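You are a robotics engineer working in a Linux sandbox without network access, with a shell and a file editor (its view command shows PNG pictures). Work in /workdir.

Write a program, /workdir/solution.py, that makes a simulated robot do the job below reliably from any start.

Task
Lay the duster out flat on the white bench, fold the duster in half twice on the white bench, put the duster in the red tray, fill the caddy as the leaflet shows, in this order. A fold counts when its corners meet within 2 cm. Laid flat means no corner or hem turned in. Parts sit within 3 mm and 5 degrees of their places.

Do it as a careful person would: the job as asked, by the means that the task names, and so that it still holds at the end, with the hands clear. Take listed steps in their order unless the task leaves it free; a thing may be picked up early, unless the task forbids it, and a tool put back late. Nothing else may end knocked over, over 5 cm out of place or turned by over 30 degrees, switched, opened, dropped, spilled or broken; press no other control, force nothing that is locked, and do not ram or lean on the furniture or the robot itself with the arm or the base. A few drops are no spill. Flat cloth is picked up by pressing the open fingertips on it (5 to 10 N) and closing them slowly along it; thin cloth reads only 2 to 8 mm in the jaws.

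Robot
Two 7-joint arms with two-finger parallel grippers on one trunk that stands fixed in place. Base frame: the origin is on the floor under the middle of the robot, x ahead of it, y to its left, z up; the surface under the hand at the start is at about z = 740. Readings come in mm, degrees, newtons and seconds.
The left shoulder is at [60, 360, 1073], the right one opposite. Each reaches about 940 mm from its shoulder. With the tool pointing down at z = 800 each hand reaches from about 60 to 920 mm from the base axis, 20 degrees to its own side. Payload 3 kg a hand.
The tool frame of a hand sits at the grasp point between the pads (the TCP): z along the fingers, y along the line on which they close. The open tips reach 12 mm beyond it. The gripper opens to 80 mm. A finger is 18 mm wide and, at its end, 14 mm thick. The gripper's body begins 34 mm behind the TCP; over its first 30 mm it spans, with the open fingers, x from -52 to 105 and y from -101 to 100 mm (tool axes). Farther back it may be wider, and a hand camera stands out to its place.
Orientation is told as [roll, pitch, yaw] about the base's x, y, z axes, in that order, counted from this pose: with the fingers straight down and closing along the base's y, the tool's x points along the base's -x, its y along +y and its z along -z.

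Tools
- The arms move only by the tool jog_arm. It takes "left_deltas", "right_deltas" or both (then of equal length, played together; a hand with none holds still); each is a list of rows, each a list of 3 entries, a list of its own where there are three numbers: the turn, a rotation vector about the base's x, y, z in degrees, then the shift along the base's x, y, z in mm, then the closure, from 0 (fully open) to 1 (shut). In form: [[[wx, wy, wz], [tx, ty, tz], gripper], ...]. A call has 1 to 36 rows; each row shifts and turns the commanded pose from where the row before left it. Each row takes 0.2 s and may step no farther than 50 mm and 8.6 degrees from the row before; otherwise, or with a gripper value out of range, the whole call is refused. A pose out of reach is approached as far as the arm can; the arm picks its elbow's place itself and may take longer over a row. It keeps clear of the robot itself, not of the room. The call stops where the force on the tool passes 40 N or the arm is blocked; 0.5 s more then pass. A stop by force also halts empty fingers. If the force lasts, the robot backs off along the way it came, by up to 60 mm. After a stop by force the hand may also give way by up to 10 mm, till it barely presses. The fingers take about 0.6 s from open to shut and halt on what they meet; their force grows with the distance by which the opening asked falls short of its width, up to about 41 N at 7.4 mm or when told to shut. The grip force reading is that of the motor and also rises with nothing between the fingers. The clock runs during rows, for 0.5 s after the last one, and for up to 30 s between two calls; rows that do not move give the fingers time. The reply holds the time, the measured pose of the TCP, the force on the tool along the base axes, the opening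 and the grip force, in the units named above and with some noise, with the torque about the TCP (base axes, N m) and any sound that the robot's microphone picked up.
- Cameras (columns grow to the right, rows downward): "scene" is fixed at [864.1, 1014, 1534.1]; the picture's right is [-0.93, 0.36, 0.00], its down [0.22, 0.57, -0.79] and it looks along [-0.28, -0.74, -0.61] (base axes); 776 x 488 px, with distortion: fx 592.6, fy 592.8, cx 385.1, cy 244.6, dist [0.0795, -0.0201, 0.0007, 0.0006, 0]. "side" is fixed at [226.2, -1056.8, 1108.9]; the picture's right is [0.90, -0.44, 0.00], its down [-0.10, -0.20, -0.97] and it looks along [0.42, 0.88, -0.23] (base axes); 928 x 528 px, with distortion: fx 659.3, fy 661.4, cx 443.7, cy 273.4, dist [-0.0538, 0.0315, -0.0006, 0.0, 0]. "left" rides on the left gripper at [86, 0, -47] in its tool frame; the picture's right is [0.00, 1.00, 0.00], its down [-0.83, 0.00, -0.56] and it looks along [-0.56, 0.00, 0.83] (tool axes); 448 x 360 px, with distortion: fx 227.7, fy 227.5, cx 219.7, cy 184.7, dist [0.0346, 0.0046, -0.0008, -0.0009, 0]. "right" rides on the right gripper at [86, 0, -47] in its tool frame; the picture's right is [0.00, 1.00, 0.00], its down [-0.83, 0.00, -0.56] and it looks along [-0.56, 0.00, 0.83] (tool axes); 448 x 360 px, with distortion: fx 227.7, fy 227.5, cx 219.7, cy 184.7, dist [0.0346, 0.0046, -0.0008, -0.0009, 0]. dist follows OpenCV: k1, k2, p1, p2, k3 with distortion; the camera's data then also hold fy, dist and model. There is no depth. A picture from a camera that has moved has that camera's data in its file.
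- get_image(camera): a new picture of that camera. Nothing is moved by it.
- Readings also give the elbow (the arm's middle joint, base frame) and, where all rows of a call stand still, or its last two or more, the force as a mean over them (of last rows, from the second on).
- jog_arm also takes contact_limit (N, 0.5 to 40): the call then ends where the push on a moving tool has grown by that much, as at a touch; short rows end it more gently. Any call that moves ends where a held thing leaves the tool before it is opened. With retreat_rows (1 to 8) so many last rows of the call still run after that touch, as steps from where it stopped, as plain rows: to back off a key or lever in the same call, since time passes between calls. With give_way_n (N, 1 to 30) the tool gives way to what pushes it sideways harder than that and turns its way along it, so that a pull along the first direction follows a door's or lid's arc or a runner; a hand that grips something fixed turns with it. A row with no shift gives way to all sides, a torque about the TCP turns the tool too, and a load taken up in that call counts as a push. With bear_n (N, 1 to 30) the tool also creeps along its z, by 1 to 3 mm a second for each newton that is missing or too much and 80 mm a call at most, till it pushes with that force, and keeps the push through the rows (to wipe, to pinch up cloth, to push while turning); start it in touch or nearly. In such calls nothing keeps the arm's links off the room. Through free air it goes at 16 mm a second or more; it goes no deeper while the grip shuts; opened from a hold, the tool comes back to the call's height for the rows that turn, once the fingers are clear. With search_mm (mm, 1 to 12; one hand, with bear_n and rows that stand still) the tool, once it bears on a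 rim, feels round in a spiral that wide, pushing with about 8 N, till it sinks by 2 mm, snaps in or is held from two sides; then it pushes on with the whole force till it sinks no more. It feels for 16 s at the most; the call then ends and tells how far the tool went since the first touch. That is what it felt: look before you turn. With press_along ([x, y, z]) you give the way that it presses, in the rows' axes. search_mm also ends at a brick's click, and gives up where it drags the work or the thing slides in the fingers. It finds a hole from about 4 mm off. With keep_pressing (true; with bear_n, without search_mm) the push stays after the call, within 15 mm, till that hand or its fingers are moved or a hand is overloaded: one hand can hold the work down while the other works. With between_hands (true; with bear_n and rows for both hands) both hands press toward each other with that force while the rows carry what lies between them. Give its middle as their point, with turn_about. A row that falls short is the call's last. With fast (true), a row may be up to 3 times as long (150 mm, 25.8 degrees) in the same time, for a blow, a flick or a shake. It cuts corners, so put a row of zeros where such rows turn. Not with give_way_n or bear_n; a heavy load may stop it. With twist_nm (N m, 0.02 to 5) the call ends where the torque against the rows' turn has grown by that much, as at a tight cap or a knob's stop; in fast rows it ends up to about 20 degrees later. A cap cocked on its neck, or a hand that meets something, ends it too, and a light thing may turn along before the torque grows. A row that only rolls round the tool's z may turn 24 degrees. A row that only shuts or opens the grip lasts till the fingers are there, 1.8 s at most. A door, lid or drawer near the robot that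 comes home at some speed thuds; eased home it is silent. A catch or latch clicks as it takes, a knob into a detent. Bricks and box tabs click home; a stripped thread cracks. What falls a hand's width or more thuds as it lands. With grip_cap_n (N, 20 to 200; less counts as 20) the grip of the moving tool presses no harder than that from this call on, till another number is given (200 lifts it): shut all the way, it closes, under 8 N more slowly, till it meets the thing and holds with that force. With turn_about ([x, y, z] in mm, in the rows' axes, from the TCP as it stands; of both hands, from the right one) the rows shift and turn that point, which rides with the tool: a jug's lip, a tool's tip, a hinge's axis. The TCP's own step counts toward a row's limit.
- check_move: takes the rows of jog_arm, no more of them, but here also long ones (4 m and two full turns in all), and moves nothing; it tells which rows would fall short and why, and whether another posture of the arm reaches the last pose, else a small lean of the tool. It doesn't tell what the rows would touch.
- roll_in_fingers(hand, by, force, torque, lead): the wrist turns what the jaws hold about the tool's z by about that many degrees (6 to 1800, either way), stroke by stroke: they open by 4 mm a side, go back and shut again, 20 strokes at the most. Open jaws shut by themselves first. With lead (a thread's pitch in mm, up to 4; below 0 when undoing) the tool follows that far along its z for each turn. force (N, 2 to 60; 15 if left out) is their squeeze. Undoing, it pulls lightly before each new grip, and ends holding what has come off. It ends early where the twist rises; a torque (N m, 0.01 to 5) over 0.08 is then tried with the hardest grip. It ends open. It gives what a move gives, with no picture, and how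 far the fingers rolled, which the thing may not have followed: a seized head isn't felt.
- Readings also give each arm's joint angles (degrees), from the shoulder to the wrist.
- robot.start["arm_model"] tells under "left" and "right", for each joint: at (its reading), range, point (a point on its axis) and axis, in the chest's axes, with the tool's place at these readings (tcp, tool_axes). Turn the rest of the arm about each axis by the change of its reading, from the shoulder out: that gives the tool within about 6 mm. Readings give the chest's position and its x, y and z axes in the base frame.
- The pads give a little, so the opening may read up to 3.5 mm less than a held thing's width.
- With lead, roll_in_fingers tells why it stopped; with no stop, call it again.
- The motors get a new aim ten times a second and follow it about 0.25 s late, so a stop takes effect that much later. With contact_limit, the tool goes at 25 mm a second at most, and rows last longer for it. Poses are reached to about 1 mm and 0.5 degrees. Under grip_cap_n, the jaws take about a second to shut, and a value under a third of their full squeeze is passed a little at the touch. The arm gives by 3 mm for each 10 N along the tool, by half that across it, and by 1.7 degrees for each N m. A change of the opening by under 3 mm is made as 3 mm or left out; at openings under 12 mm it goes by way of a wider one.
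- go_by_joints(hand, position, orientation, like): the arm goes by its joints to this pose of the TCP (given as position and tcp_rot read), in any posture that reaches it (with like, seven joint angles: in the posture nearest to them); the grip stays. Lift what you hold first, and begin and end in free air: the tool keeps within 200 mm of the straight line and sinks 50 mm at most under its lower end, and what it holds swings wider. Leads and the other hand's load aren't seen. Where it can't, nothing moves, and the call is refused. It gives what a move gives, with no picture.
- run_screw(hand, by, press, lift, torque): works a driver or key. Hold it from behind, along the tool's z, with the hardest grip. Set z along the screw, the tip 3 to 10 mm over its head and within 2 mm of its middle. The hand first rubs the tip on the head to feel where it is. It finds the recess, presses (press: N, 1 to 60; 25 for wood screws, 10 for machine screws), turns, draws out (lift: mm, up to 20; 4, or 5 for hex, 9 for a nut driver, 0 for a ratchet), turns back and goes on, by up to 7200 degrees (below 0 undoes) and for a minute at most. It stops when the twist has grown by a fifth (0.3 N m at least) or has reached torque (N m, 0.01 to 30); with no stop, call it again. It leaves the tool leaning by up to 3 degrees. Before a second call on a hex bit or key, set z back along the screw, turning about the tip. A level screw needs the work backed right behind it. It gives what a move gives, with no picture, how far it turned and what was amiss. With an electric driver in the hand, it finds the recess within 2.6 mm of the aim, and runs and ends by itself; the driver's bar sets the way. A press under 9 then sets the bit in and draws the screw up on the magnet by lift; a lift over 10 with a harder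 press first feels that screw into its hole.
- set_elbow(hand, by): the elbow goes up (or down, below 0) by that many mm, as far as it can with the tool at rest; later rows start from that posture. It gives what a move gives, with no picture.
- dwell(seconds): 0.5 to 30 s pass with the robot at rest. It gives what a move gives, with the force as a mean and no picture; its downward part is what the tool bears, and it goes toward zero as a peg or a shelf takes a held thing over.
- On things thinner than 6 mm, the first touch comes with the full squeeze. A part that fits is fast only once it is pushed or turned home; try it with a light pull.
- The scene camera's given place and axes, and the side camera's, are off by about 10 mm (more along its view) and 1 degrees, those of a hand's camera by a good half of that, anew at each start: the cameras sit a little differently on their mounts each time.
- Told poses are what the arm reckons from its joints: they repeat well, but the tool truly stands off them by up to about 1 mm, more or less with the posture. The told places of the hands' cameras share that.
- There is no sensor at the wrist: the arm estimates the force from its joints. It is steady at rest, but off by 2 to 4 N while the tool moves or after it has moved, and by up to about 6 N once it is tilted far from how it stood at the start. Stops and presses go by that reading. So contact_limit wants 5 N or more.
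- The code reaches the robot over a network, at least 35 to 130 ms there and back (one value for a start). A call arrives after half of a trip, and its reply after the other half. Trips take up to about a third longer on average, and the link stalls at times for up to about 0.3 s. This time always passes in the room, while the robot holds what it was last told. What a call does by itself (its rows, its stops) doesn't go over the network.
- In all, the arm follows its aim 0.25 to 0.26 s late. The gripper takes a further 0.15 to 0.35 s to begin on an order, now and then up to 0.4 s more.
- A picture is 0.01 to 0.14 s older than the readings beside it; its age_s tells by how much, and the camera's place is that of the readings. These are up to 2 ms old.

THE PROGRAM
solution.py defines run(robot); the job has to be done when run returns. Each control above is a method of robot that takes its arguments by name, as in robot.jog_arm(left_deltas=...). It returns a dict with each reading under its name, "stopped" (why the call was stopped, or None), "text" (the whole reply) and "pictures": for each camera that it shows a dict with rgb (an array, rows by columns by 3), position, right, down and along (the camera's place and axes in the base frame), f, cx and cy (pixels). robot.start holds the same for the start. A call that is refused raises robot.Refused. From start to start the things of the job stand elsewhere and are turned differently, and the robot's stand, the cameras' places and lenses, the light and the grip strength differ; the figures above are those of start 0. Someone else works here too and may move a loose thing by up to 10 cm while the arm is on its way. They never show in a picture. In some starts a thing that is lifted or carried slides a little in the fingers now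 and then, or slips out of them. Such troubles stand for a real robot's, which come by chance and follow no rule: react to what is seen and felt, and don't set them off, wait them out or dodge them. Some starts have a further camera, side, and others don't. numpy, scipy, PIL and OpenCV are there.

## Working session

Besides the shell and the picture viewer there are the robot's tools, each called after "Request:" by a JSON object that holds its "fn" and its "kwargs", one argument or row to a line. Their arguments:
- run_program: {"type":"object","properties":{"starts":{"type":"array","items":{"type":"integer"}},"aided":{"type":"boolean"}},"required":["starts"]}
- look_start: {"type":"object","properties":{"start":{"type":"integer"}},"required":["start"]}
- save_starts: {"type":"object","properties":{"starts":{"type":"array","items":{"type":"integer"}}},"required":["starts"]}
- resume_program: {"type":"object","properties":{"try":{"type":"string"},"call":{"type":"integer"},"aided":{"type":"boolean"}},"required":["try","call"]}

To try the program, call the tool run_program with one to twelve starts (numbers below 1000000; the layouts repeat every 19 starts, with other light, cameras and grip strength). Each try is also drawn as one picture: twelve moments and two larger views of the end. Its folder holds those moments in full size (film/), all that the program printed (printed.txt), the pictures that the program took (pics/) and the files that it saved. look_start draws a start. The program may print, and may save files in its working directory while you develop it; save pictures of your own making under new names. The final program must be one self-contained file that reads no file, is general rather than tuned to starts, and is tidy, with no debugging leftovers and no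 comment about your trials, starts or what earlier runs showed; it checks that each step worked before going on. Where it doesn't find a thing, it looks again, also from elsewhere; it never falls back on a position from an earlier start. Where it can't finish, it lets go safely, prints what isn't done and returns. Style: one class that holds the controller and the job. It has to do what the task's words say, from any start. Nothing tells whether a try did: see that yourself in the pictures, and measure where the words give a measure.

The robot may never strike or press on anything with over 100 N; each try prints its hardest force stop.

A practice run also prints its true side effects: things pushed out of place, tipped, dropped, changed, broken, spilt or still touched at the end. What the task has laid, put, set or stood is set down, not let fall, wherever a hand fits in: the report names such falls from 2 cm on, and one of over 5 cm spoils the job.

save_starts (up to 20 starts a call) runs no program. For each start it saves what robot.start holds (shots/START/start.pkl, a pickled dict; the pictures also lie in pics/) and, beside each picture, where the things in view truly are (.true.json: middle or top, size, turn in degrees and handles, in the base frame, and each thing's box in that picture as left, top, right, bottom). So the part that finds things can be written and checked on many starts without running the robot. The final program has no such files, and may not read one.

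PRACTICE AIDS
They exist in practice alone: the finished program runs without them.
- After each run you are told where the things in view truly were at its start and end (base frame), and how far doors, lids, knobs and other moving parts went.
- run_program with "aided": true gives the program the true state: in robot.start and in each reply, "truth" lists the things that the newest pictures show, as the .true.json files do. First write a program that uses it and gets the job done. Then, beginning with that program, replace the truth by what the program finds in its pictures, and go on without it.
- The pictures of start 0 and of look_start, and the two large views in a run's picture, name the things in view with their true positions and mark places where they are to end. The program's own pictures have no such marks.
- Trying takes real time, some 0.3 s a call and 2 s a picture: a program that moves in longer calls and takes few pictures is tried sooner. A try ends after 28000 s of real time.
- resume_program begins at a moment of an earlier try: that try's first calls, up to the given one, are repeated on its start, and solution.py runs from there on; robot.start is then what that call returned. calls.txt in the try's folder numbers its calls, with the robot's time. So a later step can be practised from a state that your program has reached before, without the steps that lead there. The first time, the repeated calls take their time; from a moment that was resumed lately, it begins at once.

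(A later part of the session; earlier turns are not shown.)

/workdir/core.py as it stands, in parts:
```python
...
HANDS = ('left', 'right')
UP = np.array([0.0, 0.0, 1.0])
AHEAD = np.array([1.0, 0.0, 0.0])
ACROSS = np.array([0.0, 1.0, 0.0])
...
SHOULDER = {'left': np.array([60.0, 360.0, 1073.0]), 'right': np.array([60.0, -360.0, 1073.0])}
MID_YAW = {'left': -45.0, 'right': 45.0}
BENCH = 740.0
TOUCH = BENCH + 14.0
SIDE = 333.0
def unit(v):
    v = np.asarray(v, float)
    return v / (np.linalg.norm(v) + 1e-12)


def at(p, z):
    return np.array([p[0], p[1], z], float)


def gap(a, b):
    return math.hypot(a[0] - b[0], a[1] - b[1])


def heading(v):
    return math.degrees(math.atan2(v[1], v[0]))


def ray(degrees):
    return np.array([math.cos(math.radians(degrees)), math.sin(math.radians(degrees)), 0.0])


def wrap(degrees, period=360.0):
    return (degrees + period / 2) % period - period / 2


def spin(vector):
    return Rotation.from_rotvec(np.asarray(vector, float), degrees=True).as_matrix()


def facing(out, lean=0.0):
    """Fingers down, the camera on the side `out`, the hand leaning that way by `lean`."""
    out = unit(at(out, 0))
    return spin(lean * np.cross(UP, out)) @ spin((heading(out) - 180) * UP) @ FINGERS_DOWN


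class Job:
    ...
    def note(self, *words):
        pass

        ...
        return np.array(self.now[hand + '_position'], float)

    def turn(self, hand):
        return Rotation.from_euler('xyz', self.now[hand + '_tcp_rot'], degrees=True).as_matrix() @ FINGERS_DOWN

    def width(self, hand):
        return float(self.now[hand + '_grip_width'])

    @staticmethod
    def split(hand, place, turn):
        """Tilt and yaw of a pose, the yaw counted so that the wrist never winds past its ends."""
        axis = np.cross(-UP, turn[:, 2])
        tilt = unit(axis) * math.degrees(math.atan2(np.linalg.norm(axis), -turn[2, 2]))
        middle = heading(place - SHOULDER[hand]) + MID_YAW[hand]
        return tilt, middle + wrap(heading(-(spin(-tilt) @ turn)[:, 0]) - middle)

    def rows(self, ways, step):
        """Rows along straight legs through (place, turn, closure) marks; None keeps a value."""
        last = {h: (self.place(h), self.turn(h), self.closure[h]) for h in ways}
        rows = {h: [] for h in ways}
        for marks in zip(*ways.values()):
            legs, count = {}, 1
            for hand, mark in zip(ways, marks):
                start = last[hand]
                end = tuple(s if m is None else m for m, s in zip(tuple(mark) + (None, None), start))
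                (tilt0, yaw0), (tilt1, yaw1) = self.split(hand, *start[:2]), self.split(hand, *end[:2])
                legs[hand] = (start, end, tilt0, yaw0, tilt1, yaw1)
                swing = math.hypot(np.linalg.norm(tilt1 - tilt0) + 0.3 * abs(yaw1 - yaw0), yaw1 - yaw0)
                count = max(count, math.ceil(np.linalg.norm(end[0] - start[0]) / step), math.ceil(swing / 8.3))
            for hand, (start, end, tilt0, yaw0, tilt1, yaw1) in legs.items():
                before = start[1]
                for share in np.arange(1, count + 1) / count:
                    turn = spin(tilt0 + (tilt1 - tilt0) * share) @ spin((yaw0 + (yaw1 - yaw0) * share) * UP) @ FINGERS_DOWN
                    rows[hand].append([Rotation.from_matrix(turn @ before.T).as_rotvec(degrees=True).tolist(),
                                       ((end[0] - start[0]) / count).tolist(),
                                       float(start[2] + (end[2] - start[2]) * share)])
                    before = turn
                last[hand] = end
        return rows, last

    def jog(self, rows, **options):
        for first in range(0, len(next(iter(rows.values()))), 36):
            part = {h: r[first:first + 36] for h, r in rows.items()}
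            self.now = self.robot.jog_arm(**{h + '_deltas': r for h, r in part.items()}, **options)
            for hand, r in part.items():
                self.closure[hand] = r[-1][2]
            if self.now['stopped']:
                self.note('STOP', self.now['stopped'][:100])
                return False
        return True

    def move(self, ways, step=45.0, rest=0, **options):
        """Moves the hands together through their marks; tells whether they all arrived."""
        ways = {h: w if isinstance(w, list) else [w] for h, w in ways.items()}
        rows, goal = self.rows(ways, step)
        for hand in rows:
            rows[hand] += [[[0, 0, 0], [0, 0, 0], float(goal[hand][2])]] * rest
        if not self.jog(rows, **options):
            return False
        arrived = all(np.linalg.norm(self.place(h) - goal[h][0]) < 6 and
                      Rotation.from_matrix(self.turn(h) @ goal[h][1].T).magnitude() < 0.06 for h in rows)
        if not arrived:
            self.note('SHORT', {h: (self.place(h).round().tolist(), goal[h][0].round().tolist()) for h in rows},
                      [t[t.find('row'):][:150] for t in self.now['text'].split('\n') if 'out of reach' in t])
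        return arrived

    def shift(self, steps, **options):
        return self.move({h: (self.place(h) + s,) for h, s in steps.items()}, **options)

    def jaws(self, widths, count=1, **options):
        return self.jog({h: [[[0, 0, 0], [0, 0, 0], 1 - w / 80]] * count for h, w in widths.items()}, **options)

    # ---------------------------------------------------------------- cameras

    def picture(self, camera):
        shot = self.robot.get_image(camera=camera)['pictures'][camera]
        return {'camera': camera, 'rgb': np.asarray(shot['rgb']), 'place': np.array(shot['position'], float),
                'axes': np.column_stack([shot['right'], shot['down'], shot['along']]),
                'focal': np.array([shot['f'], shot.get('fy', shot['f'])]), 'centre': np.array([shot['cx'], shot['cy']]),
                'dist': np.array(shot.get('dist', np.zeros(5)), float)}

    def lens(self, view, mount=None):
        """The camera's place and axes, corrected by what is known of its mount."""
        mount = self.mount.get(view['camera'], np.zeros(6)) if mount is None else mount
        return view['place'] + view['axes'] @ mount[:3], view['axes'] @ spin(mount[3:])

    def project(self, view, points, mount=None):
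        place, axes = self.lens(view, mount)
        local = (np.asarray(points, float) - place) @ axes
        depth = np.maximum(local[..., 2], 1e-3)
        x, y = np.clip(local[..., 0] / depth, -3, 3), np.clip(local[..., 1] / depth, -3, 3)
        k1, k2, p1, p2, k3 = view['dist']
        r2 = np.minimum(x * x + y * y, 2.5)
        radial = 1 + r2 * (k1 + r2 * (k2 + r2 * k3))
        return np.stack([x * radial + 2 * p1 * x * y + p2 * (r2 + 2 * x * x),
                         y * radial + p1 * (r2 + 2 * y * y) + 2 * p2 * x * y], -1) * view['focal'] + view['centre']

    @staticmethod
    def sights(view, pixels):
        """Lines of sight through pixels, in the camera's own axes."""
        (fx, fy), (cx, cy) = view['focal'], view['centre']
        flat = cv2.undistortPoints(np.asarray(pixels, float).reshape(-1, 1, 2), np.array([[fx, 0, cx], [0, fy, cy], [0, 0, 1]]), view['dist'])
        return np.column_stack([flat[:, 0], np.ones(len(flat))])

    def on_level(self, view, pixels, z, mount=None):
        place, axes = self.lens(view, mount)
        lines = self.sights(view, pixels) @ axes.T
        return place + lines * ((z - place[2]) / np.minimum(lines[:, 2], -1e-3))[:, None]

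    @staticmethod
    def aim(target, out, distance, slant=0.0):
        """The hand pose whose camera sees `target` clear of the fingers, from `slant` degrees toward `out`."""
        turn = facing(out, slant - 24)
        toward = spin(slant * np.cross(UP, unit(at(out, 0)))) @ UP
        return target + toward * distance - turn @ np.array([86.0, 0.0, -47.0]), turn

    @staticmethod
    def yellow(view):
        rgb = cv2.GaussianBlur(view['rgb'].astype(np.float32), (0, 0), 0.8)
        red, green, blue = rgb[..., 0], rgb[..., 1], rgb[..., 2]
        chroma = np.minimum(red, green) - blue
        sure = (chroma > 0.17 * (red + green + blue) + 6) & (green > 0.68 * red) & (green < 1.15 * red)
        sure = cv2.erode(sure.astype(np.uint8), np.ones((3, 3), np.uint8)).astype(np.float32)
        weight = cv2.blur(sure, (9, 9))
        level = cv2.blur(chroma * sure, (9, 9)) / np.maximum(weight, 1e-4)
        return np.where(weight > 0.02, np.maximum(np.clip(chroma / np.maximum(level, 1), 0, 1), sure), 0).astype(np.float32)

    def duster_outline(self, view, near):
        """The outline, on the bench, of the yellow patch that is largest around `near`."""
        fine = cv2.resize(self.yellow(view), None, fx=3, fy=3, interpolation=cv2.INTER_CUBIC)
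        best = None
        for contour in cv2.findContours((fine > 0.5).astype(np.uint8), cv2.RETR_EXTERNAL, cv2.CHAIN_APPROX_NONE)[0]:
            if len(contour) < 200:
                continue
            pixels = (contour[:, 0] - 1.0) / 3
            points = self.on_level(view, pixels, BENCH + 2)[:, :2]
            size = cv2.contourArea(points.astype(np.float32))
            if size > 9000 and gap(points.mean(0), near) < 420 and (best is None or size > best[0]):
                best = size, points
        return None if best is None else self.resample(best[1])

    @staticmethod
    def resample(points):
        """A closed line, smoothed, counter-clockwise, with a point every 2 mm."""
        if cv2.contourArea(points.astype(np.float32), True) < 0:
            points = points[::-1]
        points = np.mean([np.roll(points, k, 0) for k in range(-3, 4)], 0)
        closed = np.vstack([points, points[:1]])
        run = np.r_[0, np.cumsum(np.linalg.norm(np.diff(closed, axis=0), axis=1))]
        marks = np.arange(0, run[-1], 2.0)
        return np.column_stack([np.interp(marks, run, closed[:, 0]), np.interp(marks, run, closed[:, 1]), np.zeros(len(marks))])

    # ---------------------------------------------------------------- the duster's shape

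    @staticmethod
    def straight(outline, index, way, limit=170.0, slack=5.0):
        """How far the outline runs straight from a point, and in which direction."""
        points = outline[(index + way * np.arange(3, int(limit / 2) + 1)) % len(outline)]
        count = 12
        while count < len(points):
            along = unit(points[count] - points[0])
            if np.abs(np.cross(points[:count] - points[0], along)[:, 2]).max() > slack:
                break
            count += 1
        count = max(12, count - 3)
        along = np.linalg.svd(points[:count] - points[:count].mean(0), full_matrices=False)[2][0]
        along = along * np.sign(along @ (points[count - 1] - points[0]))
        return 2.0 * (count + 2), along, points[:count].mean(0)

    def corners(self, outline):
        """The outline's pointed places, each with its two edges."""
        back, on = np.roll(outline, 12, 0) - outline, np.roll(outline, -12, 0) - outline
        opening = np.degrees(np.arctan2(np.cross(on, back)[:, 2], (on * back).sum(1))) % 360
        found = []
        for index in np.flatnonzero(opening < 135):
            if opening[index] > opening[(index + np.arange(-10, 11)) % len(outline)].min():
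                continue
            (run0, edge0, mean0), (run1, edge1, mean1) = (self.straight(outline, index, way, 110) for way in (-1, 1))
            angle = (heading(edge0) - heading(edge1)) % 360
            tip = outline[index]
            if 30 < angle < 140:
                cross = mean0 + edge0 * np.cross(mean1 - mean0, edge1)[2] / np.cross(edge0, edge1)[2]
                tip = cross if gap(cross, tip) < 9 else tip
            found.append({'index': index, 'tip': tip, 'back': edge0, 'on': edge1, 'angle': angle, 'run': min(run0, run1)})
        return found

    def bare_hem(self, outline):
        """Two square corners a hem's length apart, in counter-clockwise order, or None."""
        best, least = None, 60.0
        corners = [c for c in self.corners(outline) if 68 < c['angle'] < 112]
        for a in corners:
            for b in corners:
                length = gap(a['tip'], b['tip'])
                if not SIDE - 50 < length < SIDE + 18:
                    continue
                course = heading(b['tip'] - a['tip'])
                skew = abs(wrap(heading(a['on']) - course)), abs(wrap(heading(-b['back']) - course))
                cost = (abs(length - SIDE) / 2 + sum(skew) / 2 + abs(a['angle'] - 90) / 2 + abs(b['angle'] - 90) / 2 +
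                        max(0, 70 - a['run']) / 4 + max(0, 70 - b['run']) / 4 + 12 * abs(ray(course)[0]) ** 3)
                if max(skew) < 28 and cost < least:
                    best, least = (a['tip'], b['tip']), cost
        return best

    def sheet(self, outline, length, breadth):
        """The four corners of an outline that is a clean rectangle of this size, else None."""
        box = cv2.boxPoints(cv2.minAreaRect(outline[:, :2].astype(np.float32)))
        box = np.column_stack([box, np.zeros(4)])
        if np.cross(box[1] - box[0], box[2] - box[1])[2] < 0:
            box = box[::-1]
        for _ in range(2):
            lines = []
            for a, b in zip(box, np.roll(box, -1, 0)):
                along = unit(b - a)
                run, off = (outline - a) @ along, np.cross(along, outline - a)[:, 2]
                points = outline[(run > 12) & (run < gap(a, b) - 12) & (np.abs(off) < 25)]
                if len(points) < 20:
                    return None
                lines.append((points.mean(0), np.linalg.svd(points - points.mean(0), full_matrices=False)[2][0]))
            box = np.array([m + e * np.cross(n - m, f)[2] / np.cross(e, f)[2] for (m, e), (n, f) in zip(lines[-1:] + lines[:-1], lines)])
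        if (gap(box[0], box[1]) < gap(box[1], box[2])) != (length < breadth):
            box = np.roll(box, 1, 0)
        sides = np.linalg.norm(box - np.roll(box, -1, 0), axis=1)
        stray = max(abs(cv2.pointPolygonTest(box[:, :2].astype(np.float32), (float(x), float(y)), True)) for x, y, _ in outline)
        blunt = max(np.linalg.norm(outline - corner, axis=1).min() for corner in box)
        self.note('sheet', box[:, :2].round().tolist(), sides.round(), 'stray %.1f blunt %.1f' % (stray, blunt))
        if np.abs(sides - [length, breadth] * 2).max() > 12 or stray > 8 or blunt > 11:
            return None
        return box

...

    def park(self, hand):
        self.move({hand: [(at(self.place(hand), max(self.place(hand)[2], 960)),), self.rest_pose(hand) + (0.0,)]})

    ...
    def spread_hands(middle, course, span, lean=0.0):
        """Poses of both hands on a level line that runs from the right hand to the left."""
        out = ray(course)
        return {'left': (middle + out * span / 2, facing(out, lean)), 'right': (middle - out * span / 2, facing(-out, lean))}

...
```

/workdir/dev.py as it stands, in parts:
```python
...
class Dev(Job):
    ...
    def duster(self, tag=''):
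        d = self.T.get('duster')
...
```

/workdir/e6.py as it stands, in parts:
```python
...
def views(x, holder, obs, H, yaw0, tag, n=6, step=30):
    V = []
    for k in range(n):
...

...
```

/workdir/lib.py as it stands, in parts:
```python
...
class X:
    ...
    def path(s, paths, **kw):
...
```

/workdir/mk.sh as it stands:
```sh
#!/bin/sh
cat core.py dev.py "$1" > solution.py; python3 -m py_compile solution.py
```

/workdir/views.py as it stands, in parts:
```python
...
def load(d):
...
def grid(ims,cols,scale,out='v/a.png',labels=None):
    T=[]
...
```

```bash
cd /workdir
cat > e9.py <<'E'

def run(robot):
    j = Dev(robot); j.move({'left': [(np.array([480, 0, 1000.]), facing(ACROSS))], 'right': [(np.array([480, -400, 1000.]), facing(-ACROSS))]})
    first = [1]
    def ok(W):
        rows, _ = j.rows(W, 120)
        for h in rows:
            while len(rows[h]) > 36: rows[h] = rows[h][:36]
        r = j.robot.check_move(**{h + '_deltas': v for h, v in rows.items()})
        t = r['text']
        bad = 'short' in t and 'row' in t and 'No row' not in t and 'no row' not in t
        if first[0] < 3 and bad == (first[0] == 2): j.note({k: v for k, v in r.items() if k != 'truth'}); first[0] += 1
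        return '.' if not bad else 'A' if 'other arm' in t else 'B' if 'body' in t else 'S' if 'stretched' in t else 'J'
    for z in (761, 950, 1110):
        for y in (-300, -370, -440):
            j.note('near', z, y, [''.join(ok({'right': [(np.array([420., y, z]), spin(l * ACROSS) @ facing(-ACROSS)), (np.array([float(x), y, z]),)]}) for x in range(380, 179, -25)) for l in (0, 20, 35)])
    for span in (135, 200, 300):
        for lean in (0, 10, 20):
            s = ''
            for c in range(0, 181, 15):
                m = np.array([560, -240, 761.]); a = j.spread_hands(m + 100 * UP, c, 330, lean); b = j.spread_hands(m, c, span, lean)
                s += ok({h: [a[h], b[h]] for h in HANDS})
            j.note('two', span, lean, s)
    j.move({'right': [(np.array([480, -600, 1000.]), facing(-ACROSS))]})
    for y in (-70, -150, -250):
        j.note('left', y, [''.join(ok({'left': [(np.array([480., y, 800]), R), (np.array([float(x), y, 757]),)]}) for x in range(560, 781, 20)) for R in (facing(ACROSS), facing(ACROSS, 10), facing(ACROSS, 20))])
E
./mk.sh e9.py
```

```text
(no output)
```

Request:
{"fn": "run_program", "kwargs": {
  "starts": [16],
  "aided": true
}}

```text
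start 16: the program ran to its end; ended at 54 s after 470 calls; force stops 0; side effects: none; picture: runs/011_start16/film.png
truly, at the start (base frame, mm): duster middle [564.0, -25.0, 764.0], its own corners [[486.0, 46.0, 759.0], [504.0, -37.0, 742.0], [513.0, -95.0, 773.0], [628.0, 65.0, 741.0]], 26% lying open; white bench top [698.0, 0.0, 740.0], turned -90.0 degrees; red tray top [548.0, -325.0, 744.0], turned -90.0 degrees; cleaning caddy middle [584.0, 216.0, 757.0], turned -98.0 degrees; alcohol bottle middle [543.0, 504.0, 792.0], turned -75.0 degrees; swab tube middle [454.0, 303.0, 791.0], turned 18.0 degrees; contact cleaner can middle [436.0, 405.0, 794.0], turned 51.0 degrees; inspection loupe middle [656.0, 380.0, 769.0], turned -7.0 degrees; abrasive block middle [457.0, 531.0, 772.0], turned 159.0 degrees; grease pot middle [588.0, 391.0, 770.0], turned 2.0 degrees; terminal brush middle [465.0, 228.0, 781.0], turned -39.0 degrees; red tray middle [548.0, -325.0, 752.0], turned -90.0 degrees; leaflet middle [819.0, 330.0, 873.0], turned -87.0 degrees
truly, at the end (base frame, mm): duster middle [564.0, -25.0, 764.0], its own corners [[486.0, 46.0, 759.0], [504.0, -37.0, 742.0], [513.0, -95.0, 773.0], [628.0, 65.0, 741.0]], 26% lying open; white bench top [698.0, 0.0, 740.0], turned -90.0 degrees; red tray top [548.0, -325.0, 744.0], turned -90.0 degrees; cleaning caddy middle [584.0, 216.0, 757.0], turned -98.0 degrees; alcohol bottle middle [543.0, 504.0, 792.0], turned -75.0 degrees; swab tube middle [454.0, 303.0, 791.0], turned 18.0 degrees; contact cleaner can middle [436.0, 405.0, 794.0], turned 51.0 degrees; inspection loupe middle [656.0, 380.0, 769.0], turned -7.0 degrees; abrasive block middle [457.0, 531.0, 772.0], turned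 159.0 degrees; grease pot middle [588.0, 391.0, 770.0], turned 2.0 degrees; terminal brush middle [465.0, 228.0, 781.0], turned -39.0 degrees; red tray middle [548.0, -325.0, 752.0], turned -90.0 degrees; small cell middle [573.0, -985.0, 794.0], turned -90.0 degrees
```

```bash
cd /workdir; cut -c1-900 runs/011*/log.txt
```

```text
[  2   3.0|   3] {'stopped': None, 'text': 'every row is in reach', 'every row is in reach': '', 'pictures': {}}
[  8   3.0|   5] {'stopped': None, 'text': 'right hand would fall short: row 5 (row 5: joint 4, 6 at its end (1 is at the shoulder); short by 34.0 mm and 0.0 degrees; no clear posture reaches the last pose from here; it does with the tool turned by [-21.0, 21.0, 0.0] degrees about the base axes)', 'right hand would fall short': 'row 5 (row 5: joint 4, 6 at its end (1 is at the shoulder); short by 34.0 mm and 0.0 degrees; no clear posture reaches the last pose from here; it does with the tool turned by [-21.0, 21.0, 0.0] degrees about the base axes)', 'pictures': {}}
[ 28   3.0|  14] near 761 -300 ['......JJJ', '.......BB', '........B']
[ 55   3.0|  25] near 761 -370 ['.....JJJJ', '......BBB', '.......BB']
[ 82   3.0|  36] near 761 -440 ['......JJB', '........J', '.........']
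[109   3.0|  45] near 950 -300 ['....BBJJJ', '.......BJ', '........J']
[136   3.0|  56] near 950 -370 ['....BJBBB', '.......BB', '........B']
[163   3.0|  65] near 950 -440 ['....BBBBB', '.......JJ', '.........']
[190   3.0|  73] near 1110 -300 ['.........', '.........', '.........']
[217   3.0|  82] near 1110 -370 ['.........', '.........', '.........']
[244   3.0|  88] near 1110 -440 ['.........', '.........', '.........']
[257   3.0| 104] two 135 0 AAAA..AAAAAAA
[270   3.0| 114] two 135 10 SSSA....AA...
[283   3.0| 120] two 135 20 SSS..........
[296   3.0| 129] two 200 0 SSS......AA..
[309   3.0| 136] two 200 10 SSS..........
[322   3.0| 141] two 200 20 SSS..........
[335   3.0| 146] two 300 0 SSS..........
[348   3.0| 152] two 300 10 SSS..........
[361   3.0| 158] two 300 20 SSS..........
[398  42.6| 172] left -70 ['.........SSS', '..........SS', '...........S']
[434  42.6| 186] left -150 ['......SSSSSS', '........SSSS', '.........SSS']
[470  42.6| 210] left -250 ['..SSSSSSSSSS', '...SSSSSSSSS', '.....SSSSSSS']
```

```bash
cd /workdir; python3 - <<'E'
s=open('core.py').read()
a=s.index("    def bare_hem(self"); b=s.index("    def sheet(self")
s=s[:a]+s[b:]
a=s.index("    def park(self")
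s=s[:a]+'''    @staticmethod
    def rest_pose(hand):
        if hand == 'left':
            return np.array([420.0, 200.0, 1060.0]), facing(ACROSS)
        return np.array([430.0, -480.0, 1060.0]), facing(-ACROSS)

    def see_duster(self, near, distance=470.0):
        self.move({'left': [(at(self.place('left'), max(self.place('left')[2], 930)), None, 0.0), self.rest_pose('left')],
                   'right': [(at(self.place('right'), max(self.place('right')[2], 930)), None, 0.0),
                             self.aim(at(near, BENCH), -AHEAD, distance)]}, rest=1)
        return self.duster_outline(self.picture('right'), near)

    def out_for(self, hand, place, closing):
        """The side for the camera, across the closing line, that leaves the wrist the most play."""
        out = np.cross(UP, unit(closing))
        middle = heading(place - SHOULDER[hand]) + MID_YAW[hand] + 180
        return out if out @ ray(middle) > 0 else -out

    def clearance(self, place, turn, opening=50.0):
        """The least distance between a hand at this pose and the things that stand on the bench."""
        least = 1000.0
        for spot, radius, top in self.obstacles:
            local = (np.array([at(spot, z) for z in np.linspace(BENCH, top, 7)]) - place) @ turn
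            for low, high in (([-52, -101, -220], [105, 101, -34]), ([-9, -opening / 2 - 16, -34], [9, opening / 2 + 16, 12])):
                least = min(least, np.linalg.norm(np.maximum(0, np.maximum(low - local, local - high)), axis=1).min() - radius)
        return least

    def workable(self, hand, place, turn):
        wrist = place - 207 * turn[:, 2] - SHOULDER[hand]
        return 285 < np.linalg.norm(wrist[:2]) < 786 and self.clearance(at(place, TOUCH), turn) > 14

    def pinch(self, spots, opening=50.0):
        """Gathers cloth at each hand's (place, turn, drift); the tool drifts that far while it shuts."""
        ajar = 1 - opening / 80
        ways = {}
        for hand, (place, turn, _) in spots.items():
            aside = at(turn[:, 0], 0) * 25 * (len(spots) - 1)
            ways[hand] = [(at(place + aside, 930), turn, ajar), (at(place, 820),), (at(place, TOUCH + 8),)]
        if not self.move(ways):
            return False
        self.jaws({h: opening for h in spots}, 4, bear_n=7)
        rows = {h: [[[0, 0, 0], (drift / 5 - 0.02 * UP).tolist(), ajar + (1 - ajar) * k / 5] for k in range(1, 6)] +
                   [[[0, 0, 0], [0, 0, 0], 1.0]] * 2 for h, (_, _, drift) in spots.items()}
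        self.jog(rows, bear_n=7)
        self.shift({h: 20 * UP for h in spots})
        self.note('pinched', {h: self.width(h) for h in spots})
        if all(self.width(h) > 0.8 for h in spots):
            return True
        self.shift({h: -14 * UP for h in spots})
        self.let_go({h: -drift for h, (_, _, drift) in spots.items()})
        return False

    @staticmethod
    def spread_hands(middle, course, span, lean=0.0):
        """Poses of both hands on a level line that runs from the right hand to the left."""
        out = ray(course)
        return {'left': (middle + out * span / 2, facing(out, lean)), 'right': (middle - out * span / 2, facing(-out, lean))}

    def line(self):
        left, right = self.place('left'), self.place('right')
        return (left + right) / 2, 100 + wrap(heading(left - right) - 100), gap(left, right)

    def carry(self, stations, lean, step=35.0, **options):
        """Carries cloth in both hands through (middle, course, span) stations without straining it."""
        poses, last = [], self.line()
        for station in stations:
            for share in np.linspace(0, 1, 2 + int(abs(station[1] - last[1]) / 14))[1:]:
                poses.append(self.spread_hands(*(a + (b - a) * share for a, b in zip(last, station)), lean))
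            last = station
        return self.move({h: [p[h] for p in poses] for h in HANDS}, step, **options)

    def let_go(self, drifts, opening=44.0):
        rows = {h: [[[0, 0, 0], (drift / 4).tolist(), 1 - opening / 80 * k / 4] for k in range(1, 5)] +
                   [[[0, 0, 0], [0, 0, 0], 1 - opening / 80]] * 2 for h, drift in drifts.items()}
        self.jog(rows)
        self.shift({h: 60 * UP for h in drifts})

    def stretch(self, most):
        left, right = self.place('left'), self.place('right')
        reach = unit(left - right) * max(0.0, most - gap(left, right)) / 2
        self.shift({'left': reach, 'right': -reach}, step=5, contact_limit=5)
        self.note('stretched', round(self.line()[2]))
        return self.line()[2]

    def draw_out(self, outline, turn_off=0.0):
        """Lifts the duster by one spot and draws it over the bench, so that a corner trails."""
        middle, best = outline.mean(0), None
        for index in range(0, len(outline), 6):
            inward = unit(middle - outline[index])
            place = outline[index] + inward * 30
            turn = facing(self.out_for('right', place, inward))
            cost = -inward @ ray(70 + turn_off) - min(self.clearance(at(place, TOUCH), turn), 50) / 30
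            if self.workable('right', place, turn) and (best is None or cost < best[0]):
                best = cost, (place, turn, inward * 25)
        self.note('draw_out', best and best[1][0].round())
        if best is None or not self.pinch({'right': best[1]}):
            return
        here = self.place('right')
        start, end = np.array([self.zone[0] - 150, self.zone[1] + 70, 0]), self.zone + [110, -235, 0]
        self.move({'right': [(at([here[0] - 20, min(here[1], self.zone[1] - 30)], 820),), (at(start + [60, -30, 0], 1150), facing(-ACROSS)), (at(start, 1215),)]}, rest=1)
        self.move({'right': [(at(start + (end - start) * 0.8, 850), facing(ray(-45))), (at(end, 775),)]}, 35)
        self.let_go({'right': np.zeros(3)})

    def hand_spots(self, a, b, inward, inset, margin):
        """Where both hands take hold near the points a and b, if they can."""
        for left, right in ((a, b), (b, a)):
            out = unit(left - right)
            if not 40 < heading(out) % 360 < 185:
                continue
            for lean in (10, 20) if gap(a, b) > 230 else (20,):
                spots = {h: (p - o * margin + inward * inset, facing(o, lean), inward * 25) for h, p, o in (('left', left, out), ('right', right, -out))}
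                if all(self.workable(h, *spots[h][:2]) for h in HANDS):
                    return spots, lean
        return None

    def whole_hem(self, outline):
        """A hold at two square corners that lie a hem's length apart."""
        best, least = None, 50.0
        corners = [c for c in self.corners(outline) if 66 < c['angle'] < 114]
        for a in corners:
            for b in corners:
                length = gap(a['tip'], b['tip'])
                if not SIDE - 45 < length < SIDE + 15:
                    continue
                course = heading(b['tip'] - a['tip'])
                skew = abs(wrap(heading(a['on']) - course)), abs(wrap(heading(-b['back']) - course))
                cost = (abs(length - SIDE) / 2 + sum(skew) / 2 + abs(a['angle'] - 90) / 2 + abs(b['angle'] - 90) / 2 +
                        max(0, 70 - a['run']) / 4 + max(0, 70 - b['run']) / 4 + 8 * abs(ray(course)[0]) ** 3 + a['blunt'] + b['blunt'] - 8)
                hold = max(skew) < 25 and cost < least and self.hand_spots(a['tip'], b['tip'], ray(course + 90), self.inset, 13)
                if hold:
                    best, least = hold, cost
        return best

    def part_hem(self, outline):
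        """A hold on the longest straight edge that trailed when the duster was last laid."""
        best, most = None, 0.0
        for corner in self.corners(outline):
            for way in (-1, 1):
                run, along, _ = self.straight(outline, corner['index'], way, SIDE, 9.0)
                inward = np.cross(UP, along * way)
                for length in np.arange(run, 165, -25.0):
                    worth = length - 2 * abs(corner['angle'] - 90) - 0.4 * (corner['tip'][0] - outline[:, 0].min())
                    hold = inward[0] > 0.2 and worth > most and self.hand_spots(corner['tip'], corner['tip'] + along * length, inward, 34, 16)
                    if hold:
                        best, most = hold, worth
        return best

    def far_ends(self, outline):
        """A hold at two spots of the duster that lie as far apart as can be reached."""
        points = outline[::5]
        apart = np.linalg.norm(points[:, None] - points[None], axis=2)
        shape = outline[:, :2].astype(np.float32)
        for flat in np.argsort(-np.triu(apart), axis=None)[:3000:3]:
            a, b = points[flat // len(points)], points[flat % len(points)]
            inside = min(cv2.pointPolygonTest(shape, tuple(map(float, (p + unit(q - p) * 32)[:2])), True) for p, q in ((a, b), (b, a)))
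            hold = gap(a, b) > 200 and inside > 13 and self.hand_spots(a, b, np.zeros(3), 0, 32)
            if hold:
                return hold
        return None

    def lay_out(self, spots, lean, span):
        """Lifts the duster in both hands, takes up the slack and draws it over the bench's near edge."""
        if not self.pinch(spots):
            return
        middle, course, width = self.line()
        left = self.zone[1] + SIDE / 2 - 13
        self.carry([(at(middle + (self.zone - middle) * 0.4, 900), course, width),
                    (np.array([self.zone[0] - 60, self.zone[1], 1110.0]), 90, width)], lean, 45)
        span = self.stretch(400) - 6 if span is None else max(span, width)
        end = self.zone[0] + SIDE / 2 - 26
        begin = max(end - 430, 265)
        marks = [(begin, 1110), (begin + 25, 1010), (end - 105, 835), (end - 12, 784), (end + 3, 777), (end, TOUCH + 7)]
        self.carry([(np.array([x, left - max(span, 260) / 2, z]), 90, span) for x, z in marks], lean, 32)
        self.let_go({h: AHEAD * self.sweep for h in HANDS})

    def fold(self, a, b, end, course, way, lean, lead):
        """Lifts the duster by the line from a to b and lays it down doubled, its fold at `end`."""
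        out = unit(a - b)
        forward = np.cross(out, UP) * np.sign(np.cross(ray(course), UP) @ way)
        spots = {h: (p - o * 15 - forward * lead, facing(o, lean), np.zeros(3)) for h, p, o in (('left', a, out), ('right', b, -out))}
        if not self.pinch(spots):
            return False
        middle, start, span = self.line()
        self.carry([(at(middle, 945), start, span), (at(end - way * 215, 945), course, span)], lean, 30)
        marks = [(165, 890), (70, 803), (20, 772), (0, TOUCH + 8)]
        done = self.carry([(at(end - way * back, z), course, span) for back, z in marks], lean, 25)
        self.let_go({h: way * 8 for h in HANDS}, 32)
        return done
'''
s=s.replace("'angle': angle, 'run': min(run0, run1)})","'angle': angle, 'run': min(run0, run1),\n                          'blunt': gap(tip, outline[index])})")
open('core.py','w').write(s)
E
cat > setup.py <<'E'

SIZES = {'bottle': (20, 105), 'tube': (14, 102), 'can': (17, 108), 'loupe': (15, 58), 'block': (24, 65), 'pot': (23, 60), 'brush': (17, 82)}
def setup(robot, slide=True):
    j = Dev(robot); T = j.T
    B = np.array(T['white bench_top']['top']); j.B = B
    j.obstacles = [(np.array(v['centre']), SIZES[k.split()[-1]][0], BENCH + SIZES[k.split()[-1]][1]) for k, v in T.items() if k.split()[-1] in SIZES]
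    ys = [o[0][1] - o[1] for o in j.obstacles]
    if B[0] < 660: ys.append(B[1] + 10)
    park = min(B[0] + 90, 830)
    j.zone = np.array([min(max(B[0] - 340 + 185, 520), park - 187), np.clip(min(ys) - 285, B[1] - 260, -220), 0])
    j.rng = np.random.default_rng(int(j.place('left').sum() * 10))
    if not slide: return j
    tray = np.array(T['red tray']['centre']); R = facing(-ACROSS)
    j.move({'right': [(at([450, -350], 1000), R, 0.5)], 'left': [j.rest_pose('left')]})
    for side, goal in ([(1, [tray[0] + 110, tray[1] - 90])] if tray[0] < 480 else []) + [(-1, [park + 122, tray[1] - 90])]:
        g = tray + [119 * side, 0, 0]
        j.move({'right': [(at(g, 830), R, 0.5), (at(g, 761),)]}, 35); j.jaws({'right': 0})
        j.move({'right': [(at([g[0] + 40, goal[1]], 762),), (at([goal[0] + 119 * side, goal[1]], 762),)]}, 35)
        j.jaws({'right': 40}); j.shift({'right': np.array([-10, 0, 80])}); tray = at(goal, 0)
    return j
def spreadc(c): return round(max(np.linalg.norm(a - b) for a in c for b in c))
def folds(j, box):
    c = np.array(j.T['duster']['own_corners']); off = at(c.mean(0) - box.mean(0), 0); box = box + off; j.note('camera off', off.round(1))
    mids = (box + np.roll(box, -1, 0)) / 2
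    a, b = max(((mids[k], mids[(k + 2) % 4]) for k in range(4)), key=lambda p: (p[0] - p[1]) @ ray(100))
    course = 150; way = ray(course - 90)
    if not j.fold(a, b, j.zone + [0, -10, 0] + way * 62, course, way, 10, 4.5): return
    o = j.see_duster(j.zone, 400); c = j.duster('fold1'); box = j.sheet(o, SIDE, 171)
    k = np.argsort(c @ ray(course)); j.note('FOLD1', [((c[p] - c[q]) @ np.column_stack([way, ray(course)])).round().tolist() for p, q in (k[:2], k[2:])])
    if box is None: return
    box = box + off; mids = (box + np.roll(box, -1, 0)) / 2
    a, b = sorted((mids[0], mids[2]), key=lambda p: -p @ way); way = AHEAD
    if not j.fold(a, b, j.zone + way * 70, 90, way, 19, 4.5): return
    o = j.see_duster(j.zone, 330); c = j.duster('fold2'); box = j.sheet(o, 172, 171); j.note('FOLD2', spreadc(c), (c - c.mean(0)).round()[:, :2].tolist())
    return box
E
cat > mk.sh <<'E'
#!/bin/sh
cat core.py dev.py setup.py "$1" > solution.py; python3 -m py_compile solution.py
E
cat > e10.py <<'E'

def run(robot):
    j = setup(robot); last = 'start'; best = 0; stale = 0; near = (np.array(j.T['duster']['centre']) + j.zone) / 2
    while time.time() - j.t0 < 1300:
        o = j.see_duster(near); j.duster('look'); near = j.zone
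        if o is None: j.note('lost'); return
        j.inset = float(j.rng.choice([0, 8])); j.sweep = float(j.rng.choice([8, 22]))
        area = cv2.contourArea(o[:, :2].astype(np.float32)) / SIDE ** 2
        box = j.sheet(o, SIDE, SIDE) if area > 0.85 else None
        if box is not None:
            j.note('FLAT'); folds(j, box); last = 'start'; best = 0; continue
        stale = stale + 1 if area < min(best + 0.04, 0.8) and last != 'D' else 0; best = max(best, area)
        kind, hold = 'D', None
        if last != 'start' and stale < 2:
            for kind, finder in (('H', j.whole_hem), ('E', j.part_hem), ('T', j.far_ends)):
                hold = (kind == 'T' or last != 'D') and finder(o)
                if hold: break
        if not hold: kind = 'D'; best = 0
        j.note('DO', kind, 'area %.2f' % area, j.inset, j.sweep, hold and [hold[0][h][0].round()[:2].tolist() for h in HANDS])
        if hold: j.lay_out(*hold, {'H': SIDE - 30, 'E': 0, 'T': None}[kind])
        else: j.draw_out(o, 0 if last == 'start' else j.rng.uniform(-60, 60))
        last = kind
E
./mk.sh e10.py; cat > /tmp/t.py <<'E'
import sys,json,cv2,numpy as np,time
sys.path.insert(0,'/workdir')
from core import *
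from views import *
class Rb: start={'left_grip_width':80,'right_grip_width':80}
j=Job(Rb()); j.obstacles=[(np.array([450,100,0]),20,840)]*7; j.inset=0
ims=[]
for s in (0,12,15,18):
  for v in load('runs/010_start%d'%s):
    if v['camera']!='right': continue
    o=j.duster_outline(v,[550,-220]); im=v['rgb'].copy()
    if o is None: continue
    t=time.time()
    for f,col in ((j.whole_hem,(255,0,0)),(j.part_hem,(0,0,255)),(j.far_ends,(0,0,0))):
        h=f(o)
        if h:
            p=j.project(v,np.array([at(h[0][k][0],741) for k in HANDS])).astype(int); cv2.line(im,tuple(p[0]),tuple(p[1]),col,2)
    ims.append(im[:260,70:380]); T=time.time()-t
print(T); grid(ims[:40],10,0.5)
E
python3 /tmp/t.py
```

```text
0.03482174873352051
```

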